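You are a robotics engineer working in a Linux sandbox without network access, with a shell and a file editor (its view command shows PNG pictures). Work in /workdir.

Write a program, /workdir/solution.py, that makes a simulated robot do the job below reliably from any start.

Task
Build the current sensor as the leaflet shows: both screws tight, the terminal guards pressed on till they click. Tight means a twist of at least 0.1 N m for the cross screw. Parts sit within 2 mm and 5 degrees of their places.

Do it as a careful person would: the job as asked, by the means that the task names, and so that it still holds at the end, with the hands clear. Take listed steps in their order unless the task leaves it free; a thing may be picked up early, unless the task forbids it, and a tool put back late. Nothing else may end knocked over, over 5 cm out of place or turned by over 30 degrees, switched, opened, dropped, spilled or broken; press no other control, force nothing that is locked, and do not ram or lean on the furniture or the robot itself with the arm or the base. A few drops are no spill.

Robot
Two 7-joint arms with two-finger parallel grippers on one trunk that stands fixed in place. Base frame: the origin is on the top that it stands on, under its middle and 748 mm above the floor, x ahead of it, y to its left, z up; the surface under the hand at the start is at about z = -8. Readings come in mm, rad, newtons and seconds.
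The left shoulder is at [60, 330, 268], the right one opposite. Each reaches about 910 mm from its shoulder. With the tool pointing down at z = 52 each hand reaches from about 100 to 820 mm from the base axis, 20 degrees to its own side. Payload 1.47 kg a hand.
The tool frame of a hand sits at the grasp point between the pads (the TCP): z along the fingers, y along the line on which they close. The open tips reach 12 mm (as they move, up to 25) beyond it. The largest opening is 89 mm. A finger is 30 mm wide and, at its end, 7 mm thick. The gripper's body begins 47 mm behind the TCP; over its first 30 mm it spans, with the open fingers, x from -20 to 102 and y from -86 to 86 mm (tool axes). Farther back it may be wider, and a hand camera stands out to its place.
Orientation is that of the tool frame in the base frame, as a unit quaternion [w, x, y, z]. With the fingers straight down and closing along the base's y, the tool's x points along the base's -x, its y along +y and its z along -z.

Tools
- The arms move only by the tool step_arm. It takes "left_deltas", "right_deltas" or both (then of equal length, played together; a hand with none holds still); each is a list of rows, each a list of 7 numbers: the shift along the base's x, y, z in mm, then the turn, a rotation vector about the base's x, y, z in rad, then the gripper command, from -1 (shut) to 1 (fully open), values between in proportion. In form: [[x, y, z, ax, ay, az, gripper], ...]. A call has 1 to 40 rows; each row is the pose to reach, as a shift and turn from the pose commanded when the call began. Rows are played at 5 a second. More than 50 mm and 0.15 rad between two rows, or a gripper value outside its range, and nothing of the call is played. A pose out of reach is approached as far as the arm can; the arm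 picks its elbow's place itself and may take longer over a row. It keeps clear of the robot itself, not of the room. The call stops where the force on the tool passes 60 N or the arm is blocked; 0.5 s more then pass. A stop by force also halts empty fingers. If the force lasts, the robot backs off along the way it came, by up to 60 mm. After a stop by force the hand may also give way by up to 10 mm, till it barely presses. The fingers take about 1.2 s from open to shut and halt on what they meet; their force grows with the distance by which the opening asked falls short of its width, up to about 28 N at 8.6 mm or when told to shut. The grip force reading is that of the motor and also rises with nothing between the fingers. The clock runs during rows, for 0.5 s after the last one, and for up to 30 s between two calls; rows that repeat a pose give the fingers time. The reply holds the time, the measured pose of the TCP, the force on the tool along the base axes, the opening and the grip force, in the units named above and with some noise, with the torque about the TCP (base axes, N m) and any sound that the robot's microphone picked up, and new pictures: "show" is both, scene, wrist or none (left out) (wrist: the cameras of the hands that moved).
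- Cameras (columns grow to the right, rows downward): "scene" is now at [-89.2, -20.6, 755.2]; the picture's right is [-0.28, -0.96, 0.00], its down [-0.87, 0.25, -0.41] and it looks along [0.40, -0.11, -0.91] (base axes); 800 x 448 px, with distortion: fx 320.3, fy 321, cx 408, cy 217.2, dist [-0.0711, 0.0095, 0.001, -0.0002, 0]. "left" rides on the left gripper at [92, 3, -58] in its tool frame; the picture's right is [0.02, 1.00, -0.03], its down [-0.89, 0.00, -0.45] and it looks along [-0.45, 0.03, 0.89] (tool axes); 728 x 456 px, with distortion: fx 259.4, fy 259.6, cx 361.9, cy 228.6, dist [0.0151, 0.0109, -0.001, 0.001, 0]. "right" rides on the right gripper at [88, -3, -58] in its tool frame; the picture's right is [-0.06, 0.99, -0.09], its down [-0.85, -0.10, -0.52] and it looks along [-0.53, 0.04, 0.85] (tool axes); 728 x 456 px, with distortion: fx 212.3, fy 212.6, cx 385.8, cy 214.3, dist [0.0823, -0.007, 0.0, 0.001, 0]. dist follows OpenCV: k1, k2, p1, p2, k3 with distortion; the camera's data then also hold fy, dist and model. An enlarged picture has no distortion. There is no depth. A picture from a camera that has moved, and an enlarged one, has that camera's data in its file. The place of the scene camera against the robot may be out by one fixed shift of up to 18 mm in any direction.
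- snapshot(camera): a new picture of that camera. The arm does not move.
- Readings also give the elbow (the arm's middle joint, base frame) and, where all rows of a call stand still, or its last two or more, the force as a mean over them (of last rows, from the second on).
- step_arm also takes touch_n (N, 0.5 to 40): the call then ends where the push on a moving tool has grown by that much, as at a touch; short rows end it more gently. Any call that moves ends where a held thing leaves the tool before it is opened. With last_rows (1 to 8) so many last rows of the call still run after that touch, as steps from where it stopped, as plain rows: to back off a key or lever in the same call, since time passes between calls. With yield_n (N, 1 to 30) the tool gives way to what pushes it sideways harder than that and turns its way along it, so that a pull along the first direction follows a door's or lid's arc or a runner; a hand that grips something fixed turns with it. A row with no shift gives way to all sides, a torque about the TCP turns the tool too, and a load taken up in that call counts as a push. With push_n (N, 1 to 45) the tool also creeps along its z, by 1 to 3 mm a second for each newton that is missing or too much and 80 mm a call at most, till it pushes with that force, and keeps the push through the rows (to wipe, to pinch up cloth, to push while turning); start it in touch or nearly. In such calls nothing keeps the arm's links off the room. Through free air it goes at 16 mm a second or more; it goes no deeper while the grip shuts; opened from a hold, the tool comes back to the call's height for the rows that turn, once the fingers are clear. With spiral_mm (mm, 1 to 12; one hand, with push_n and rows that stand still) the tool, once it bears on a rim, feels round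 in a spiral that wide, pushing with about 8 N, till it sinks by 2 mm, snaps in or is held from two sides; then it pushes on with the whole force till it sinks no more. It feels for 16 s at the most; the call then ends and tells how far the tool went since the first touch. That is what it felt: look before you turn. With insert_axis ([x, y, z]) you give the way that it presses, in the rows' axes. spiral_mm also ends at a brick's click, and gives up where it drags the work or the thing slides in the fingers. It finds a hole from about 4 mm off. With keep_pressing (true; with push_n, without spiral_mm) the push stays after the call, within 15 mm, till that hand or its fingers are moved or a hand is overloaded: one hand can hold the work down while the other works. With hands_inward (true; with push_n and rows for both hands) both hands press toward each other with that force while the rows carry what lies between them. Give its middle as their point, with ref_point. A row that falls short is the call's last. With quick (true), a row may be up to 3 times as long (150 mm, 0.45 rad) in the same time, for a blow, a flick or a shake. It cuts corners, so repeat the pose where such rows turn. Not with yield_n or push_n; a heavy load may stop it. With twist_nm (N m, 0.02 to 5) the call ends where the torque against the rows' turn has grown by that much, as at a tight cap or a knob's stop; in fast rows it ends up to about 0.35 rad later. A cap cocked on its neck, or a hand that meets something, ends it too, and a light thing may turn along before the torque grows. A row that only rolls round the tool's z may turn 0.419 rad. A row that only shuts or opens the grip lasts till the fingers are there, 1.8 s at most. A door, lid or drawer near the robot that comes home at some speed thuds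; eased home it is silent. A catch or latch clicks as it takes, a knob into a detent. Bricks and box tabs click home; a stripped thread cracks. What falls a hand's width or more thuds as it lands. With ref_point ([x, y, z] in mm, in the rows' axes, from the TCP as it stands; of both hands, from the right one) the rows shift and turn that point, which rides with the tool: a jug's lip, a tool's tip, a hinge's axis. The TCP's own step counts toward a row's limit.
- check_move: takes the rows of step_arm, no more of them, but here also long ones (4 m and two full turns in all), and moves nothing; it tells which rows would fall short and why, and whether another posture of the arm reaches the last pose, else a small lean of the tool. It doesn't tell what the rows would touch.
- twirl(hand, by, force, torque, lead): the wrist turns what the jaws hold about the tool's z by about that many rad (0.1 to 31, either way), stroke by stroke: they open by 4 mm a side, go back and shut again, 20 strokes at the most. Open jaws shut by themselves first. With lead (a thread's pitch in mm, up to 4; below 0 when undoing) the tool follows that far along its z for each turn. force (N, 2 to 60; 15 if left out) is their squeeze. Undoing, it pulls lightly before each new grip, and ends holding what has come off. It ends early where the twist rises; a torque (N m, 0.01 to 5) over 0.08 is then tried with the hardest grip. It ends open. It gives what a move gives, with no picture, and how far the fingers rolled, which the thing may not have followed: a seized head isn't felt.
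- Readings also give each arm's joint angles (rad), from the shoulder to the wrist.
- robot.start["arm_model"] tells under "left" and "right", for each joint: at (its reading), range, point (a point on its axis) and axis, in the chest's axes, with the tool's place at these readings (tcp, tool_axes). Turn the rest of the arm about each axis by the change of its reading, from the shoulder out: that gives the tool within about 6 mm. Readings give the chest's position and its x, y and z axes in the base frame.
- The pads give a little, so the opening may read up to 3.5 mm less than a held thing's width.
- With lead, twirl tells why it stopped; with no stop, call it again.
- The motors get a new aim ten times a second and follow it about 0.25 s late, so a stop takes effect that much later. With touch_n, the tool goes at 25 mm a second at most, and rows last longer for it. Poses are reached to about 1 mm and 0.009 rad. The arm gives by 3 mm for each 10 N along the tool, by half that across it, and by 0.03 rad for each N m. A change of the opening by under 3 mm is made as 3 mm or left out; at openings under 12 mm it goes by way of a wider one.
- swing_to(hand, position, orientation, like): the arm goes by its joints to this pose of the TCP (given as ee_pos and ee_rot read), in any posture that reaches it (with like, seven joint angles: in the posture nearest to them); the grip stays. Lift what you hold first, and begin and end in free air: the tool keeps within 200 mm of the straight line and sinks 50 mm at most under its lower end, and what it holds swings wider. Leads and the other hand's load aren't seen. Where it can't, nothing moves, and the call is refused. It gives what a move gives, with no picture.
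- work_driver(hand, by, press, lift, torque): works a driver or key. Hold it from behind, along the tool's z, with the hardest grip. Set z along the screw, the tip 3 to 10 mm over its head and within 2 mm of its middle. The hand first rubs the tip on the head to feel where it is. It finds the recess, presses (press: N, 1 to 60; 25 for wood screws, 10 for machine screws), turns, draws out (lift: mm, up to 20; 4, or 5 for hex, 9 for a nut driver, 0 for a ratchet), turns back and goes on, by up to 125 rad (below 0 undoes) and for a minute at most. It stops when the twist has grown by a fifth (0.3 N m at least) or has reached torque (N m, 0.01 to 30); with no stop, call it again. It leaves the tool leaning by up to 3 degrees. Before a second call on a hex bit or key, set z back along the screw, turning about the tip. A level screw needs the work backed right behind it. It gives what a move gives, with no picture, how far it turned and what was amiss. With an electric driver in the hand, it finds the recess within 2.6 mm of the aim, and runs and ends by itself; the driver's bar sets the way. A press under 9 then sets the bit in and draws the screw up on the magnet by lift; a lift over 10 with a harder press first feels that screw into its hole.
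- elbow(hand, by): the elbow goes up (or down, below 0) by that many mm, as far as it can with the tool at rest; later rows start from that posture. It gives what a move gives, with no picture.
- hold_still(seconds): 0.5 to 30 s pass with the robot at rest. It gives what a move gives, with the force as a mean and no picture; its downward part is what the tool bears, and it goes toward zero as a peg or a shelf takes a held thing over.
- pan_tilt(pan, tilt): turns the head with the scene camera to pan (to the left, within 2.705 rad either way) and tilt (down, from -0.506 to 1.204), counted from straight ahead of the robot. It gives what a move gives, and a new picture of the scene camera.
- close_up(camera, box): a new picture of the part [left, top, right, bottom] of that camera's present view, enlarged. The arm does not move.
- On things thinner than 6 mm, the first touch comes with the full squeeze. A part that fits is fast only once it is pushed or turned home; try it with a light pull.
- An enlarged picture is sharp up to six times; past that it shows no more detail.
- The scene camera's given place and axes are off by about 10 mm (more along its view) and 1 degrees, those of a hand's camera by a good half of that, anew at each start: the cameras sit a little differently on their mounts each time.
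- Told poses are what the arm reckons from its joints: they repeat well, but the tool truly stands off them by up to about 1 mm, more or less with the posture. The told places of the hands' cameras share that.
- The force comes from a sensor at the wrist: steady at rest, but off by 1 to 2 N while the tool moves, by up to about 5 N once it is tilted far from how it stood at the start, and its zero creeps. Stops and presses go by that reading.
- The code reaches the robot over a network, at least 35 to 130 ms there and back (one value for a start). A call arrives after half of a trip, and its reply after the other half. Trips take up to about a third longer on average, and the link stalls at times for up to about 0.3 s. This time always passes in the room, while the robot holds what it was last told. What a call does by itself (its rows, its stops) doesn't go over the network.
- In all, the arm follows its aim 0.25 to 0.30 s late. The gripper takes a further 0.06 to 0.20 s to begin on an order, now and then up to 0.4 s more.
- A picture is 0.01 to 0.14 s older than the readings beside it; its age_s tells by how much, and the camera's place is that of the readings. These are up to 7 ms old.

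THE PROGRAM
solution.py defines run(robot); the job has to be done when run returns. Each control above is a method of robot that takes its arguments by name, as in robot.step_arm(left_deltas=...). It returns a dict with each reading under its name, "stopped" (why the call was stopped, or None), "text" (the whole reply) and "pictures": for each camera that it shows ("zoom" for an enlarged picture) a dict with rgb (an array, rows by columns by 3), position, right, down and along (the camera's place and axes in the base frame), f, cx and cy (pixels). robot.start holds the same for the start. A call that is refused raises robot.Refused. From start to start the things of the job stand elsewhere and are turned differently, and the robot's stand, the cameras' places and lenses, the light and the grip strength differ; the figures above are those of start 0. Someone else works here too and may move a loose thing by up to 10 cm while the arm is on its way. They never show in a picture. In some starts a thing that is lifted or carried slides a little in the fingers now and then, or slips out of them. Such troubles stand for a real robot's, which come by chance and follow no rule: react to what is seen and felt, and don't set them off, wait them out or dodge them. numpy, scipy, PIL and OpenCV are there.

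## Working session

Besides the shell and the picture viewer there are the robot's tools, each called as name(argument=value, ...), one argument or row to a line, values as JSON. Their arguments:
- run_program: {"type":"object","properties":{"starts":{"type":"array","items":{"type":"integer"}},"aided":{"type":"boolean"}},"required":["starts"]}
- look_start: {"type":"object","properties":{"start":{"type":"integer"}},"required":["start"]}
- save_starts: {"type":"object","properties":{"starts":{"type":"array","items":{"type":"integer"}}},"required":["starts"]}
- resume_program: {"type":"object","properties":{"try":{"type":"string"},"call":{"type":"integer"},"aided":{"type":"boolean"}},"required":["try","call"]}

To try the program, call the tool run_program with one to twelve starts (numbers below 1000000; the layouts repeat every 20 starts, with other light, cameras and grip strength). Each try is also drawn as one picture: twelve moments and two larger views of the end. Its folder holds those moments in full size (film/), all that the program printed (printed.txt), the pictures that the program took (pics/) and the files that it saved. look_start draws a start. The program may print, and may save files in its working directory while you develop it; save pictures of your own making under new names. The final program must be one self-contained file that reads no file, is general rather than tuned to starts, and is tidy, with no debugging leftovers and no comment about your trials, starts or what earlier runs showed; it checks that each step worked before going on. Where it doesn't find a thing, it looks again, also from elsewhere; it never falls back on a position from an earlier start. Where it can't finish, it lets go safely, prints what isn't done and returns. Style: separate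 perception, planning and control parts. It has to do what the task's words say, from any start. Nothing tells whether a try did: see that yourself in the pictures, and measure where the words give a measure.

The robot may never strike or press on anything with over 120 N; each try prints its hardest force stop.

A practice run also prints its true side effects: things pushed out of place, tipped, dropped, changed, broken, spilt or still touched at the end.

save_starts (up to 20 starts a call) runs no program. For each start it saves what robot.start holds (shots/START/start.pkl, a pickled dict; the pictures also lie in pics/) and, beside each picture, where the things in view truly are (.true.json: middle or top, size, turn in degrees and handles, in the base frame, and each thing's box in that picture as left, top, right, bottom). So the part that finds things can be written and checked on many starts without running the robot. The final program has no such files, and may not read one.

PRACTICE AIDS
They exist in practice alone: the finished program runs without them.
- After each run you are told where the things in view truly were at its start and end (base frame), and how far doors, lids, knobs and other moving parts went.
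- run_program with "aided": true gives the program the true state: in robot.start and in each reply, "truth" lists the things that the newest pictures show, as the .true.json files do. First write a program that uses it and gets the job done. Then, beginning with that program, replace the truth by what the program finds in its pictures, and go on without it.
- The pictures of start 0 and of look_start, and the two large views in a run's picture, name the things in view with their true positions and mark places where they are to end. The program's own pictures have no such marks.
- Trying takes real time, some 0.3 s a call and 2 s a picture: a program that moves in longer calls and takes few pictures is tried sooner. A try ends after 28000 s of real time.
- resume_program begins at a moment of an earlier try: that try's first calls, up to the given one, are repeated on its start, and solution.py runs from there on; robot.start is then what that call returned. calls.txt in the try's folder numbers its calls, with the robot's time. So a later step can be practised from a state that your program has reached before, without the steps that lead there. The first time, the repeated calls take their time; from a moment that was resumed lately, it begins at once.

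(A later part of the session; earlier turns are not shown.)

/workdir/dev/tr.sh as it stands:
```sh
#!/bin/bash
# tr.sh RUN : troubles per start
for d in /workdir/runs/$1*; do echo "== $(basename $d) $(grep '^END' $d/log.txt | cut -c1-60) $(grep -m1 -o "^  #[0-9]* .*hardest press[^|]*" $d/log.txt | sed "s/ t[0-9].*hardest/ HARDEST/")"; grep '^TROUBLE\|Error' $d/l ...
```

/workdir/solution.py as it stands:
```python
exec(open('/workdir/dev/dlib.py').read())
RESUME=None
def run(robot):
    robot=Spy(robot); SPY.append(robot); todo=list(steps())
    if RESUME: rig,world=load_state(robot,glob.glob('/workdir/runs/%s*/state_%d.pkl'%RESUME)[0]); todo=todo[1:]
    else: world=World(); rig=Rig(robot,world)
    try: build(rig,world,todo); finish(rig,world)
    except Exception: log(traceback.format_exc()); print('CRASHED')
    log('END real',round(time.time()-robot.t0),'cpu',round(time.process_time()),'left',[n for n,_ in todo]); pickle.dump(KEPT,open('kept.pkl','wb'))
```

run_program(
  starts=[378,437,441,334,327,368,405,324,319,409,494,352],
)

```text
start 378: the program ran to its end; ended at 1594 s after 1010 calls; force stops 0; side effects: none; picture: runs/063_start378/film.png
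truly, at the start (base frame, mm): steel core middle [239.0, 363.0, 3.0], turned 176.0 degrees; copper bar middle [355.0, 295.0, -7.0], turned -51.0 degrees; sensing block middle [238.0, -96.0, -1.0], turned -106.0 degrees; steel core middle [163.0, 232.0, 3.0], turned 125.0 degrees; copper bar middle [400.0, 256.0, 5.0], turned -97.0 degrees; sensing block middle [258.0, 162.0, -1.0], turned 31.0 degrees; steel core middle [467.0, -62.0, 3.0], turned 106.0 degrees; copper bar middle [444.0, 183.0, 5.0], turned -66.0 degrees; sensing block middle [78.0, 181.0, -1.0], turned -132.0 degrees; long circuit board middle [367.0, -172.0, 10.0], turned 39.0 degrees; sensor hood middle [77.0, -172.0, 3.0], turned -76.0 degrees; terminal guard middle [184.0, -45.0, -2.0], turned -90.0 degrees; terminal guard middle [215.0, -338.0, -2.0], turned -52.0 degrees; cross screwdriver middle [494.0, -12.0, 6.0], turned -84.0 degrees; current sensor base middle [362.0, -2.0, 19.0], turned -83.0 degrees; leaflet middle [643.0, 4.0, 122.0], turned -88.0 degrees
truly, at the end (base frame, mm): steel core middle [367.0, -44.0, 17.0], turned 97.0 degrees; copper bar middle [357.0, 43.0, 14.0], turned 97.0 degrees; copper bar middle [367.0, -44.0, 14.0], turned 97.0 degrees; sensing block middle [357.0, 43.0, 23.0], turned 97.0 degrees; steel core middle [357.0, 43.0, 17.0], turned -83.0 degrees; copper bar middle [362.0, 0.0, 14.0], turned -83.0 degrees; long circuit board middle [362.0, 0.0, 41.0], turned -83.0 degrees; sensor hood middle [361.0, -1.0, 29.0], turned -83.0 degrees; cross screw middle [353.0, 72.0, 36.0], turned -68.0 degrees; terminal guard middle [319.0, -5.0, 23.0], turned 97.0 degrees; cross screw middle [371.0, -73.0, 36.0], turned 2.0 degrees; terminal guard middle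 [405.0, 5.0, 23.0], turned 97.0 degrees; capacitor middle [573.0, 360.0, 13.0], turned -60.0 degrees; capacitor middle [594.0, 322.0, 13.0], turned -57.0 degrees; capacitor middle [611.0, 387.0, 13.0], turned -57.0 degrees; heat sink middle [583.0, 543.0, 6.0], turned -72.0 degrees
The current sensor is built.

start 437: the program ran to its end; ended at 1972 s after 1347 calls; force stops 0; side effects: none; picture: runs/063_start437/film.png
truly, at the start (base frame, mm): steel core middle [298.0, 65.0, 10.0], turned 134.0 degrees; copper bar middle [404.0, 91.0, 1.0], turned -70.0 degrees; sensing block middle [198.0, 80.0, 6.0], turned -147.0 degrees; steel core middle [123.0, -31.0, 10.0], turned 167.0 degrees; copper bar middle [444.0, -21.0, 13.0], turned -74.0 degrees; sensing block middle [192.0, -85.0, 6.0], turned -29.0 degrees; steel core middle [174.0, -278.0, 10.0], turned 47.0 degrees; copper bar middle [313.0, -63.0, 1.0], turned -80.0 degrees; sensing block middle [273.0, -131.0, 6.0], turned -90.0 degrees; long circuit board middle [278.0, -564.0, 9.0], turned 108.0 degrees; sensor hood middle [143.0, -488.0, 10.0], turned -75.0 degrees; cross screw middle [499.0, -39.0, 3.0], turned 29.0 degrees; terminal guard middle [406.0, -445.0, 5.0], turned -96.0 degrees; cross screw middle [230.0, -312.0, 3.0], turned -139.0 degrees; terminal guard middle [437.0, -557.0, 5.0], turned 27.0 degrees; current sensor base middle [362.0, -227.0, 26.0], turned -92.0 degrees
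truly, at the end (base frame, mm): copper bar middle [363.0, -226.0, 21.0], turned -91.0 degrees; copper bar middle [362.0, -270.0, 21.0], turned -92.0 degrees; copper bar middle [365.0, -182.0, 21.0], turned -92.0 degrees; long circuit board middle [363.0, -226.0, 48.0], turned -92.0 degrees; sensor hood middle [362.0, -227.0, 36.0], turned -92.0 degrees; cross screw middle [366.0, -153.0, 44.0], turned -148.0 degrees; terminal guard middle [320.0, -225.0, 30.0], turned -92.0 degrees; cross screw middle [361.0, -299.0, 44.0], turned -149.0 degrees; terminal guard middle [406.0, -227.0, 30.0], turned 88.0 degrees; current sensor base middle [363.0, -226.0, 26.0], turned -92.0 degrees; cross screwdriver middle [463.0, -303.0, 14.0], turned -91.0 degrees; leaflet middle [632.0, -254.0, 133.0], turned -89.0 degrees
The current sensor is built.

start 441: the program ran to its end; ended at 1643 s after 1084 calls; force stops 0; side effects: none; picture: runs/063_start441/film.png
truly, at the start (base frame, mm): steel core middle [255.0, -200.0, 9.0], turned -18.0 degrees; copper bar middle [309.0, 196.0, -1.0], turned -106.0 degrees; sensing block middle [300.0, 267.0, 4.0], turned 15.0 degrees; steel core middle [138.0, 239.0, 9.0], turned -112.0 degrees; copper bar middle [418.0, 136.0, 11.0], turned -76.0 degrees; sensing block middle [183.0, -6.0, 4.0], turned 21.0 degrees; steel core middle [261.0, 76.0, 9.0], turned 94.0 degrees; copper bar middle [344.0, 84.0, 6.0], turned -82.0 degrees; sensing block middle [511.0, 211.0, 4.0], turned -127.0 degrees; long circuit board middle [197.0, -366.0, 7.0], turned 99.0 degrees; sensor hood middle [435.0, -381.0, 8.0], turned -114.0 degrees; cross screw middle [262.0, -128.0, 1.0], turned -140.0 degrees; terminal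 guard middle [87.0, -180.0, 4.0], turned 97.0 degrees; cross screw middle [367.0, 50.0, 1.0], turned 171.0 degrees; terminal guard middle [270.0, -357.0, 4.0], turned -106.0 degrees; leaflet middle [658.0, -46.0, 133.0], turned -88.0 degrees
truly, at the end (base frame, mm): copper bar middle [355.0, -138.0, 20.0], turned 93.0 degrees; sensing block middle [351.0, -50.0, 29.0], turned 93.0 degrees; copper bar middle [351.0, -50.0, 20.0], turned 93.0 degrees; copper bar middle [354.0, -94.0, 20.0], turned -87.0 degrees; sensing block middle [355.0, -138.0, 29.0], turned -86.0 degrees; long circuit board middle [353.0, -94.0, 46.0], turned -88.0 degrees; sensor hood middle [353.0, -95.0, 35.0], turned -87.0 degrees; cross screw middle [350.0, -21.0, 42.0], turned 9.0 degrees; terminal guard middle [310.0, -96.0, 29.0], turned -87.0 degrees; cross screw middle [357.0, -167.0, 42.0], turned -170.0 degrees; terminal guard middle [397.0, -92.0, 29.0], turned -87.0 degrees; heat sink middle [584.0, 459.0, 11.0], turned -88.0 degrees; parts bin middle [618.0, 458.0, 32.0], turned -90.0 degrees; current sensor base middle [354.0, -94.0, 24.0], turned -87.0 degrees; capacitor middle [619.0, 286.0, 20.0], turned -91.0 degrees
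The current sensor is built.

start 334: the program ran to its end; ended at 1568 s after 1106 calls; force stops 0; side effects: none; picture: runs/063_start334/film.png
truly, at the start (base frame, mm): steel core middle [196.0, 63.0, 10.0], turned -153.0 degrees; copper bar middle [337.0, 254.0, 1.0], turned -88.0 degrees; sensing block middle [275.0, 93.0, 6.0], turned 100.0 degrees; steel core middle [431.0, 345.0, 10.0], turned -160.0 degrees; copper bar middle [464.0, 203.0, 8.0], turned -83.0 degrees; sensing block middle [155.0, 71.0, 6.0], turned 67.0 degrees; steel core middle [125.0, 177.0, 10.0], turned 64.0 degrees; copper bar middle [333.0, 137.0, 8.0], turned -85.0 degrees; sensing block middle [235.0, 199.0, 6.0], turned 12.0 degrees; long circuit board middle [328.0, -287.0, 16.0], turned -45.0 degrees; sensor hood middle [457.0, -255.0, 10.0], turned -94.0 degrees; cross screw middle [367.0, -383.0, 3.0], turned 161.0 degrees; terminal guard middle [237.0, -260.0, 6.0], turned -71.0 degrees; terminal guard middle [138.0, -124.0, 6.0], turned 111.0 degrees; current sensor base middle [345.0, -49.0, 26.0], turned -86.0 degrees; cross screwdriver middle [477.0, -35.0, 14.0], turned -80.0 degrees
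truly, at the end (base frame, mm): copper bar middle [342.0, -8.0, 21.0], turned -86.0 degrees; sensing block middle [341.0, -7.0, 30.0], turned -86.0 degrees; steel core middle [345.0, -50.0, 24.0], turned 94.0 degrees; copper bar middle [347.0, -92.0, 21.0], turned -86.0 degrees; copper bar middle [344.0, -50.0, 21.0], turned -86.0 degrees; long circuit board middle [344.0, -50.0, 47.0], turned -86.0 degrees; sensor hood middle [345.0, -49.0, 36.0], turned -86.0 degrees; cross screw middle [340.0, 20.0, 43.0], turned 37.0 degrees; terminal guard middle [386.0, -47.0, 30.0], turned 94.0 degrees; cross screw middle [349.0, -120.0, 43.0], turned 91.0 degrees; terminal guard middle [303.0, -53.0, 30.0], turned -86.0 degrees; capacitor middle [599.0, 351.0, 22.0], turned -94.0 degrees; capacitor middle [596.0, 305.0, 22.0], turned -91.0 degrees; heat sink middle [585.0, 520.0, 12.0], turned -89.0 degrees; parts bin middle [618.0, 519.0, 33.0], turned -90.0 degrees
The current sensor is built.

start 327: the program ran to its end; ended at 1511 s after 1024 calls; force stops 0; side effects: none; picture: runs/063_start327/film.png
truly, at the start (base frame, mm): steel core middle [218.0, 159.0, 9.0], turned -135.0 degrees; copper bar middle [371.0, 374.0, 0.0], turned -59.0 degrees; sensing block middle [255.0, 359.0, 5.0], turned -176.0 degrees; steel core middle [466.0, 177.0, 9.0], turned 130.0 degrees; copper bar middle [344.0, 284.0, 7.0], turned -106.0 degrees; sensing block middle [103.0, 36.0, 5.0], turned -134.0 degrees; steel core middle [158.0, 196.0, 9.0], turned -9.0 degrees; copper bar middle [371.0, 225.0, 11.0], turned -104.0 degrees; sensing block middle [217.0, -18.0, 5.0], turned 67.0 degrees; long circuit board middle [242.0, -266.0, 8.0], turned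 75.0 degrees; sensor hood middle [473.0, -171.0, 9.0], turned 97.0 degrees; cross screw middle [275.0, -113.0, 2.0], turned -143.0 degrees; terminal guard middle [171.0, -59.0, 5.0], turned -60.0 degrees; cross screw middle [159.0, 56.0, 2.0], turned 95.0 degrees; terminal guard middle [376.0, -124.0, 5.0], turned 117.0 degrees; leaflet middle [641.0, 44.0, 136.0], turned -93.0 degrees
truly, at the end (base frame, mm): copper bar middle [334.0, 95.0, 20.0], turned -90.0 degrees; steel core middle [333.0, 7.0, 23.0], turned -90.0 degrees; copper bar middle [334.0, 8.0, 20.0], turned -90.0 degrees; copper bar middle [333.0, 51.0, 20.0], turned 90.0 degrees; long circuit board middle [334.0, 51.0, 47.0], turned -90.0 degrees; sensor hood middle [334.0, 50.0, 35.0], turned -90.0 degrees; cross screw middle [333.0, -21.0, 43.0], turned 143.0 degrees; terminal guard middle [291.0, 52.0, 29.0], turned -90.0 degrees; cross screw middle [334.0, 124.0, 43.0], turned 133.0 degrees; terminal guard middle [377.0, 51.0, 29.0], turned -91.0 degrees; capacitor middle [575.0, 400.0, 20.0], turned -87.0 degrees; capacitor middle [578.0, 354.0, 20.0], turned -84.0 degrees; capacitor middle [618.0, 406.0, 20.0], turned -84.0 degrees; capacitor middle [622.0, 359.0, 20.0], turned -85.0 degrees; parts bin middle [619.0, 381.0, 30.0], turned -85.0 degrees; heat sink middle [594.0, 566.0, 11.0], turned -85.0 degrees
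The current sensor is built.

start 368: the program ran to its end; ended at 1586 s after 1098 calls; force stops 0; side effects: none; picture: runs/063_start368/film.png
truly, at the start (base frame, mm): steel core middle [422.0, 225.0, 5.0], turned 64.0 degrees; copper bar middle [392.0, 369.0, 7.0], turned -92.0 degrees; sensing block middle [351.0, 236.0, 0.0], turned 78.0 degrees; steel core middle [528.0, 305.0, 5.0], turned 177.0 degrees; copper bar middle [432.0, 341.0, 7.0], turned -78.0 degrees; sensing block middle [244.0, 371.0, 0.0], turned 129.0 degrees; steel core middle [457.0, 456.0, 5.0], turned 113.0 degrees; copper bar middle [418.0, 291.0, 7.0], turned -107.0 degrees; sensing block middle [246.0, 308.0, 0.0], turned -91.0 degrees; long circuit board middle [218.0, -160.0, 3.0], turned 159.0 degrees; sensor hood middle [439.0, -240.0, 4.0], turned 24.0 degrees; terminal guard middle [143.0, 4.0, 0.0], turned -74.0 degrees; terminal guard middle [115.0, -182.0, 0.0], turned -73.0 degrees; current sensor base middle [360.0, 89.0, 20.0], turned -88.0 degrees; leaflet middle [674.0, 100.0, 135.0], turned -89.0 degrees; cross screwdriver middle [503.0, 145.0, 8.0], turned -79.0 degrees
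truly, at the end (base frame, mm): steel core middle [358.0, 132.0, 18.0], turned 92.0 degrees; copper bar middle [360.0, 90.0, 16.0], turned -88.0 degrees; sensing block middle [360.0, 90.0, 24.0], turned -88.0 degrees; steel core middle [361.0, 47.0, 18.0], turned -88.0 degrees; copper bar middle [361.0, 47.0, 16.0], turned 92.0 degrees; sensing block middle [359.0, 132.0, 24.0], turned 92.0 degrees; steel core middle [360.0, 90.0, 18.0], turned -88.0 degrees; copper bar middle [359.0, 132.0, 16.0], turned -88.0 degrees; sensing block middle [361.0, 47.0, 24.0], turned 92.0 degrees; long circuit board middle [360.0, 90.0, 41.0], turned -88.0 degrees; sensor hood middle [360.0, 89.0, 30.0], turned -89.0 degrees; cross screw middle [362.0, 19.0, 37.0], turned -38.0 degrees; terminal guard middle [402.0, 91.0, 24.0], turned -88.0 degrees; cross screw middle [357.0, 160.0, 37.0], turned -130.0 degrees; terminal guard middle [318.0, 88.0, 24.0], turned 92.0 degrees; capacitor middle [611.0, 451.0, 16.0], turned -78.0 degrees
The current sensor is built.

start 405: the program ran to its end; ended at 1557 s after 1022 calls; force stops 0; side effects: none; picture: runs/063_start405/film.png
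truly, at the start (base frame, mm): steel core middle [256.0, 194.0, 6.0], turned -11.0 degrees; copper bar middle [420.0, 322.0, -4.0], turned -86.0 degrees; sensing block middle [204.0, 252.0, 2.0], turned -116.0 degrees; steel core middle [216.0, 47.0, 6.0], turned 77.0 degrees; copper bar middle [404.0, 238.0, 8.0], turned -82.0 degrees; sensing block middle [189.0, 119.0, 2.0], turned 143.0 degrees; steel core middle [403.0, 139.0, 6.0], turned -71.0 degrees; copper bar middle [370.0, 187.0, 8.0], turned -91.0 degrees; sensing block middle [141.0, -18.0, 2.0], turned -17.0 degrees; long circuit board middle [72.0, -199.0, 4.0], turned 99.0 degrees; sensor hood middle [479.0, -203.0, 6.0], turned 89.0 degrees; cross screw middle [264.0, 121.0, -1.0], turned -133.0 degrees; terminal guard middle [168.0, -177.0, 1.0], turned 112.0 degrees; cross screw middle [309.0, 136.0, -1.0], turned -110.0 degrees; terminal guard middle [249.0, -299.0, 1.0], turned -16.0 degrees; leaflet middle [640.0, -5.0, 137.0], turned -85.0 degrees
truly, at the end (base frame, mm): steel core middle [348.0, 2.0, 20.0], turned 96.0 degrees; copper bar middle [342.0, 46.0, 17.0], turned -84.0 degrees; copper bar middle [353.0, -42.0, 17.0], turned 96.0 degrees; steel core middle [352.0, -42.0, 20.0], turned -84.0 degrees; copper bar middle [348.0, 2.0, 17.0], turned -83.0 degrees; long circuit board middle [347.0, 2.0, 44.0], turned -83.0 degrees; sensor hood middle [348.0, 1.0, 32.0], turned -83.0 degrees; cross screw middle [356.0, -71.0, 40.0], turned -54.0 degrees; terminal guard middle [304.0, -3.0, 26.0], turned -84.0 degrees; cross screw middle [339.0, 75.0, 40.0], turned -36.0 degrees; terminal guard middle [391.0, 7.0, 26.0], turned 97.0 degrees; capacitor middle [597.0, 407.0, 17.0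], turned -95.0 degrees; capacitor middle [593.0, 361.0, 17.0], turned -92.0 degrees; heat sink middle [581.0, 539.0, 9.0], turned -80.0 degrees; capacitor middle [641.0, 407.0, 17.0], turned -92.0 degrees
The current sensor is built.

start 324: the program ran to its end; ended at 2205 s after 1471 calls; force stops 0; side effects: none; picture: runs/063_start324/film.png
truly, at the start (base frame, mm): steel core middle [246.0, -89.0, 5.0], turned -21.0 degrees; copper bar middle [520.0, 245.0, -5.0], turned -98.0 degrees; sensing block middle [143.0, -114.0, 0.0], turned 162.0 degrees; steel core middle [278.0, 60.0, 5.0], turned -30.0 degrees; copper bar middle [347.0, 208.0, -5.0], turned -115.0 degrees; sensing block middle [404.0, 316.0, 0.0], turned -165.0 degrees; steel core middle [192.0, -102.0, 5.0], turned 32.0 degrees; copper bar middle [425.0, 124.0, 7.0], turned -75.0 degrees; sensing block middle [461.0, 61.0, 0.0], turned -81.0 degrees; long circuit board middle [23.0, -161.0, 3.0], turned 107.0 degrees; sensor hood middle [499.0, -375.0, 5.0], turned -98.0 degrees; cross screw middle [272.0, -200.0, -3.0], turned -156.0 degrees; terminal guard middle [150.0, -263.0, 0.0], turned -79.0 degrees; cross screw middle [315.0, 98.0, -3.0], turned -20.0 degrees; terminal guard middle [366.0, -182.0, 0.0], turned -12.0 degrees; current sensor base middle [362.0, -51.0, 21.0], turned -96.0 degrees
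truly, at the end (base frame, mm): steel core middle [358.0, -94.0, 19.0], turned 84.0 degrees; copper bar middle [358.0, -94.0, 16.0], turned 84.0 degrees; steel core middle [367.0, -6.0, 19.0], turned 84.0 degrees; copper bar middle [367.0, -6.0, 16.0], turned 84.0 degrees; sensing block middle [367.0, -6.0, 25.0], turned -96.0 degrees; steel core middle [362.0, -50.0, 19.0], turned -96.0 degrees; copper bar middle [363.0, -49.0, 16.0], turned -96.0 degrees; sensing block middle [358.0, -93.0, 25.0], turned 84.0 degrees; long circuit board middle [363.0, -50.0, 43.0], turned -96.0 degrees; sensor hood middle [362.0, -49.0, 31.0], turned -96.0 degrees; cross screw middle [370.0, 23.0, 38.0], turned -172.0 degrees; terminal guard middle [405.0, -54.0, 25.0], turned -96.0 degrees; cross screw middle [355.0, -123.0, 38.0], turned 28.0 degrees; terminal guard middle [319.0, -45.0, 25.0], turned 85.0 degrees; cross screwdriver middle [488.0, -154.0, 8.0], turned -93.0 degrees
The current sensor is built.

start 319: the program ran to its end; ended at 1803 s after 1221 calls; force stops 0; side effects: none; picture: runs/063_start319/film.png
truly, at the start (base frame, mm): steel core middle [266.0, 199.0, 6.0], turned 157.0 degrees; copper bar middle [382.0, 280.0, -4.0], turned -105.0 degrees; sensing block middle [255.0, 353.0, 1.0], turned 71.0 degrees; steel core middle [122.0, -9.0, 6.0], turned -48.0 degrees; copper bar middle [340.0, 108.0, -4.0], turned -84.0 degrees; sensing block middle [144.0, 225.0, 1.0], turned -2.0 degrees; steel core middle [243.0, 249.0, 6.0], turned -29.0 degrees; copper bar middle [390.0, 177.0, 8.0], turned -96.0 degrees; sensing block middle [203.0, 34.0, 1.0], turned -135.0 degrees; long circuit board middle [301.0, -282.0, 9.0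], turned -111.0 degrees; sensor hood middle [415.0, -310.0, 5.0], turned -67.0 degrees; cross screw middle [182.0, -278.0, -2.0], turned 45.0 degrees; terminal guard middle [132.0, -132.0, 1.0], turned 154.0 degrees; cross screw middle [427.0, 85.0, -2.0], turned 68.0 degrees; terminal guard middle [618.0, -274.0, 1.0], turned -93.0 degrees; capacitor middle [533.0, 336.0, 16.0], turned -85.0 degrees
truly, at the end (base frame, mm): steel core middle [344.0, -39.0, 20.0], turned 96.0 degrees; copper bar middle [340.0, 4.0, 17.0], turned -84.0 degrees; sensing block middle [340.0, 4.0, 26.0], turned -84.0 degrees; copper bar middle [344.0, -39.0, 17.0], turned -84.0 degrees; steel core middle [340.0, 4.0, 20.0], turned -84.0 degrees; copper bar middle [349.0, -82.0, 17.0], turned 96.0 degrees; long circuit board middle [344.0, -39.0, 43.0], turned -84.0 degrees; sensor hood middle [344.0, -39.0, 32.0], turned -84.0 degrees; cross screw middle [351.0, -110.0, 39.0], turned 64.0 degrees; terminal guard middle [302.0, -43.0, 26.0], turned -84.0 degrees; cross screw middle [336.0, 32.0, 39.0], turned -55.0 degrees; terminal guard middle [386.0, -35.0, 26.0], turned 96.0 degrees; capacitor middle [531.0, 377.0, 16.0], turned -88.0 degrees; capacitor middle [533.0, 336.0, 16.0], turned -85.0 degrees; heat sink middle [544.0, 516.0, 9.0], turned -90.0 degrees; capacitor middle [576.0, 382.0, 16.0], turned -85.0 degrees
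The current sensor is built.

start 409: the program ran to its end; ended at 5319 s after 3996 calls; force stops 1, the hardest at 66 N; side effects: none; picture: runs/063_start409/film.png
truly, at the start (base frame, mm): steel core middle [298.0, 234.0, 10.0], turned -73.0 degrees; copper bar middle [308.0, 366.0, 1.0], turned -77.0 degrees; sensing block middle [198.0, 369.0, 6.0], turned 144.0 degrees; steel core middle [428.0, 419.0, 10.0], turned 142.0 degrees; copper bar middle [370.0, 304.0, 13.0], turned -88.0 degrees; sensing block middle [88.0, 122.0, 6.0], turned -179.0 degrees; steel core middle [213.0, -17.0, 10.0], turned 46.0 degrees; copper bar middle [366.0, 263.0, 13.0], turned -79.0 degrees; sensing block middle [9.0, 190.0, 6.0], turned -94.0 degrees; long circuit board middle [209.0, -265.0, 8.0], turned -165.0 degrees; sensor hood middle [469.0, -199.0, 10.0], turned 6.0 degrees; cross screw middle [220.0, 172.0, 3.0], turned 99.0 degrees; terminal guard middle [172.0, -151.0, 6.0], turned -165.0 degrees; terminal guard middle [141.0, -64.0, 6.0], turned 111.0 degrees; capacitor middle [544.0, 406.0, 22.0], turned -80.0 degrees; capacitor middle [539.0, 447.0, 22.0], turned -83.0 degrees
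truly, at the end (base frame, mm): copper bar middle [315.0, 64.0, 21.0], turned -87.0 degrees; copper bar middle [318.0, 23.0, 21.0], turned 93.0 degrees; copper bar middle [313.0, 106.0, 21.0], turned 94.0 degrees; long circuit board middle [315.0, 64.0, 46.0], turned -87.0 degrees; sensor hood middle [316.0, 64.0, 35.0], turned -87.0 degrees; cross screw middle [319.0, -4.0, 42.0], turned -139.0 degrees; terminal guard middle [274.0, 62.0, 30.0], turned 93.0 degrees; cross screw middle [311.0, 133.0, 42.0], turned 162.0 degrees; terminal guard middle [320.0, -320.0, 53.0], turned -82.0 degrees; capacitor middle [539.0, 447.0, 22.0], turned -83.0 degrees; capacitor middle [544.0, 406.0, 22.0], turned -80.0 degrees; capacitor middle [587.0, 457.0, 22.0], turned -80.0 degrees; capacitor middle [593.0, 414.0, 22.0], turned -81.0 degrees; parts bin middle [589.0, 435.0, 31.0], turned -81.0 degrees; heat sink middle [524.0, 600.0, 12.0], turned -73.0 degrees; parts bin middle [557.0, 609.0, 31.0], turned -75.0 degrees
Gave up because the left arm finds no way to [170.  77. 118.]. Not done: terminal guard 2, centring the sensor in the fixture.

start 494: the program ran to its end; ended at 1534 s after 1068 calls; force stops 0; side effects: none; picture: runs/063_start494/film.png
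truly, at the start (base frame, mm): steel core middle [196.0, 63.0, 10.0], turned -153.0 degrees; copper bar middle [337.0, 253.0, 1.0], turned -88.0 degrees; sensing block middle [275.0, 93.0, 6.0], turned 100.0 degrees; steel core middle [431.0, 345.0, 10.0], turned -160.0 degrees; copper bar middle [464.0, 203.0, 8.0], turned -83.0 degrees; sensing block middle [155.0, 71.0, 6.0], turned 67.0 degrees; steel core middle [125.0, 177.0, 10.0], turned 64.0 degrees; copper bar middle [333.0, 137.0, 8.0], turned -85.0 degrees; sensing block middle [235.0, 199.0, 6.0], turned 12.0 degrees; long circuit board middle [328.0, -287.0, 16.0], turned -45.0 degrees; sensor hood middle [457.0, -255.0, 10.0], turned -94.0 degrees; cross screw middle [367.0, -382.0, 3.0], turned 161.0 degrees; terminal guard middle [237.0, -260.0, 6.0], turned -71.0 degrees; cross screw middle [250.0, -123.0, 3.0], turned -120.0 degrees; terminal guard middle [138.0, -124.0, 6.0], turned 111.0 degrees; current sensor base middle [345.0, -49.0, 26.0], turned -86.0 degrees
truly, at the end (base frame, mm): copper bar middle [341.0, -6.0, 21.0], turned -86.0 degrees; sensing block middle [341.0, -6.0, 30.0], turned -86.0 degrees; steel core middle [344.0, -47.0, 24.0], turned 94.0 degrees; copper bar middle [347.0, -90.0, 21.0], turned 94.0 degrees; copper bar middle [344.0, -48.0, 21.0], turned -86.0 degrees; long circuit board middle [344.0, -48.0, 47.0], turned -86.0 degrees; sensor hood middle [345.0, -48.0, 36.0], turned -86.0 degrees; cross screw middle [339.0, 22.0, 43.0], turned 37.0 degrees; terminal guard middle [385.0, -45.0, 30.0], turned 94.0 degrees; cross screw middle [349.0, -118.0, 43.0], turned 76.0 degrees; terminal guard middle [303.0, -50.0, 30.0], turned -86.0 degrees; capacitor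 middle [599.0, 351.0, 22.0], turned -94.0 degrees; capacitor middle [596.0, 305.0, 22.0], turned -91.0 degrees; heat sink middle [585.0, 520.0, 12.0], turned -89.0 degrees
The current sensor is built.

start 352: the program ran to its end; ended at 1861 s after 1305 calls; force stops 0; side effects: none; picture: runs/063_start352/film.png
truly, at the start (base frame, mm): steel core middle [506.0, 211.0, 10.0], turned -53.0 degrees; copper bar middle [504.0, 368.0, 9.0], turned -112.0 degrees; sensing block middle [227.0, 176.0, 6.0], turned 122.0 degrees; steel core middle [268.0, 297.0, 10.0], turned 157.0 degrees; copper bar middle [457.0, 295.0, 13.0], turned -89.0 degrees; sensing block middle [160.0, 136.0, 6.0], turned 141.0 degrees; steel core middle [417.0, 464.0, 10.0], turned -114.0 degrees; copper bar middle [411.0, 248.0, 1.0], turned -103.0 degrees; sensing block middle [251.0, -46.0, 6.0], turned -95.0 degrees; long circuit board middle [173.0, -168.0, 9.0], turned 42.0 degrees; sensor hood middle [415.0, -268.0, 10.0], turned 104.0 degrees; cross screw middle [279.0, 183.0, 3.0], turned 176.0 degrees; terminal guard middle [97.0, 8.0, 5.0], turned 110.0 degrees; cross screw middle [400.0, -105.0, 3.0], turned -83.0 degrees; terminal guard middle [285.0, -159.0, 5.0], turned 100.0 degrees; leaflet middle [668.0, 98.0, 134.0], turned -88.0 degrees
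truly, at the end (base frame, mm): copper bar middle [374.0, 132.0, 21.0], turned 88.0 degrees; copper bar middle [371.0, 48.0, 21.0], turned -92.0 degrees; copper bar middle [372.0, 90.0, 21.0], turned -92.0 degrees; long circuit board middle [372.0, 90.0, 47.0], turned -92.0 degrees; sensor hood middle [373.0, 90.0, 36.0], turned -92.0 degrees; cross screw middle [370.0, 20.0, 43.0], turned 64.0 degrees; terminal guard middle [414.0, 89.0, 30.0], turned 88.0 degrees; cross screw middle [374.0, 160.0, 43.0], turned -149.0 degrees; terminal guard middle [331.0, 91.0, 30.0], turned -91.0 degrees; capacitor middle [619.0, 453.0, 21.0], turned -88.0 degrees; capacitor middle [620.0, 495.0, 21.0], turned -91.0 degrees; current sensor base middle [372.0, 90.0, 26.0], turned -92.0 degrees
The current sensor is built.
```

```bash
cd /workdir; cp dev/final_051.py solution.py; rm -rf runs/063*/pics; dev/tr.sh 063; grep '^off centre' runs/063*/log.txt | cut -c1-150
```

```text
== 063_start319 END real 3382 cpu 333 left [] 
  Lost(screw did not come between fingers) [fetch,make_way,take,seize,grasp] call 712
  Unreachable(left arm finds no way to [459. -86. 153.]) [tighten_screws,fetch,take,seize,travel] call 833
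== 063_start324 END real 3592 cpu 568 left [] 
  Lost(bar has slipped out of fingers) [put_in,insert,travel,pass_through,play,check_load] call 289
  Trouble(screw has shifted in fingers) [put_in,insert,look] call 641
  Lost(terminal guard has been moved) [fetch,make_way,take,seize] call 982
  Unreachable(right arm finds no way to [ 191. -327.  136.]) [fetch,take,seize,travel] call 1013 1031
  Unreachable(left arm finds no way to [ 175. -250.  116.]) [fetch,make_way,take,seize,travel] call 1043
  Unreachable(right arm finds no way to [ 175. -250.  116.]) [fetch,make_way,take,seize,travel] call 1054
  Unreachable(left arm finds no way to [ 175. -250.  116.]) [fetch,make_way,take,seize,travel] call 1064
  Unreachable(right arm finds no way to [ 190. -319.   53.]) [fetch,make_way,take,seize,travel] call 1087
  Lost(terminal guard did not come between fingers) [fetch,make_way,take,seize,grasp] call 1112
  Lost(terminal guard has slipped out of fingers) [fetch,make_way,lay_down,travel,pass_through,play,check_load] call 1155
  Lost(terminal guard has slipped out of fingers) [put_in,insert,travel,pass_through,play,check_load] call 1271 1379
== 063_start327 END real 2641 cpu 281 left [] 
== 063_start334 END real 2748 cpu 272 left [] 
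  Lost(bar did not come between fingers) [fetch,make_way,take,seize,grasp] call 335
== 063_start352 END real 3586 cpu 329 left [] 
== 063_start368 END real 2954 cpu 293 left [] 
== 063_start378 END real 3007 cpu 290 left [] 
== 063_start405 END real 2502 cpu 296 left [] 
  Lost(sensing block has been moved) [fetch,take,seize] call 363
  Lost(screw is not where it seemed to be) [fetch,make_way,take,seize,make_sure_of] call 679
== 063_start409 END real 7700 cpu 2132 left ['terminal guard 2', 'centring t 
  Lost(core has slipped out of fingers) [put_in,insert,travel,pass_through,play,check_load] call 163
  Lost(core has slipped out of fingers) [fetch,make_way,lay_down,set_down,creep,<genexpr>,move,play,check_load] call 254
  Unreachable(right arm finds no way to [  9. 191.  93.]) [fetch,take,seize,travel] call 573
  Lost(terminal guard did not come between fingers) [fetch,take,seize,grasp] call 1164
  Trouble(terminal guard does not sit in its place) [press_home] call 1234
  Lost(terminal guard did not come between fingers) [fetch,make_way,take,seize,grasp] call 1268
  Trouble(terminal guard does not sit in its place) [press_home] call 1387
  Lost(terminal guard lies where no hand gets at it) [fetch] call 1577
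  Lost(terminal guard is not where it seemed to be) [fetch,take,seize,make_sure_of] call 1611
  Trouble(no terminal guard is to be seen) [fetch,locate] call 1801
  Lost(terminal guard is not where it seemed to be) [fetch,take,seize,make_sure_of] call 1835
  Trouble(no terminal guard is to be seen) [fetch,locate] call 2186
  Lost(terminal guard is not where it seemed to be) [fetch,take,seize,make_sure_of] call 2220 2373
  Lost(terminal guard lies where no hand gets at it) [fetch] call 2603
  Lost(terminal guard is not where it seemed to be) [fetch,make_way,take,seize,make_sure_of] call 2943
  Lost(terminal guard is not where it seemed to be) [fetch,take,seize,make_sure_of] call 3197
  Trouble(no terminal guard is to be seen) [fetch,locate] call 3500
  Lost(terminal guard is not where it seemed to be) [fetch,take,seize,make_sure_of] call 3534
  Lost(terminal guard is not where it seemed to be) [fetch,make_way,make_sure_of] call 3768
  Unreachable(left arm finds no way to [170.  77. 118.]) [fetch,take,seize,travel] call 3994
  Unreachable(right arm finds no way to [170.  77. 118.]) [fetch,take,seize,travel] call 3996
  Unreachable(left arm finds no way to [170.  77. 118.]) [fetch,take,seize,travel] call 3996
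== 063_start437 END real 3388 cpu 389 left [] 
  Unreachable(right arm finds no way to [ 173. -278.  104.]) [fetch,take,seize,travel] call 223
  Unreachable(left arm finds no way to [ 174. -278.   64.]) [fetch,make_way,take,seize,travel] call 249
  Unreachable(right arm finds no way to [ 231. -296.   84.]) [fetch,take,seize,travel] call 776
== 063_start441 END real 2964 cpu 298 left [] 
== 063_start494 END real 2828 cpu 288 left [] 
runs/063_start319/log.txt:off centre [-1.58 -3.32 -0.53] [0. 0. 0.]
runs/063_start319/log.txt:off centre [-0.52  0.06 -0.46] [0. 0. 0.]
runs/063_start324/log.txt:off centre [-0.69  3.11 -0.4 ] [ 0.    0.   -0.01]
runs/063_start324/log.txt:off centre [-0.11 -0.02 -0.35] [0. 0. 0.]
runs/063_start327/log.txt:off centre [-1.17  0.46 -0.02] [ 0.    0.   -0.02]
runs/063_start327/log.txt:off centre [ 0.36 -0.46  0.13] [0.   0.   0.01]
runs/063_start334/log.txt:off centre [-1.57 -4.2  -0.32] [0.   0.   0.01]
runs/063_start334/log.txt:off centre [-0.22  0.21 -0.45] [ 0.  0. -0.]
runs/063_start352/log.txt:off centre [ 0.49 -4.13 -0.75] [0.   0.   0.02]
runs/063_start352/log.txt:off centre [ 1.   -0.63 -0.91] [ 0.  0. -0.]
runs/063_start352/log.txt:off centre [-0.2   0.81 -0.95] [0. 0. 0.]
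runs/063_start368/log.txt:off centre [-2.99  0.91 -0.12] [0.   0.   0.01]
runs/063_start368/log.txt:off centre [ 0.61 -0.27  0.07] [0. 0. 0.]
runs/063_start378/log.txt:off centre [-0.04  3.62  0.04] [0.   0.   0.02]
runs/063_start378/log.txt:off centre [ 0.29 -0.61  0.21] [0. 0. 0.]
runs/063_start405/log.txt:off centre [-1.44  1.82 -1.29] [ 0.  0. -0.]
runs/063_start405/log.txt:off centre [0.04 0.83 0.  ] [ 0.  0. -0.]
runs/063_start437/log.txt:off centre [ 1.48  1.16 -0.84] [0. 0. 0.]
runs/063_start437/log.txt:off centre [-0.68 -0.69 -0.83] [ 0.  0. -0.]
runs/063_start441/log.txt:off centre [-1.05 -0.27 -0.77] [ 0.    0.   -0.01]
runs/063_start494/log.txt:off centre [ 2.06 -0.82 -0.34] [0.   0.   0.01]
runs/063_start494/log.txt:off centre [ 0.12 -0.84  0.04] [0. 0. 0.]
```

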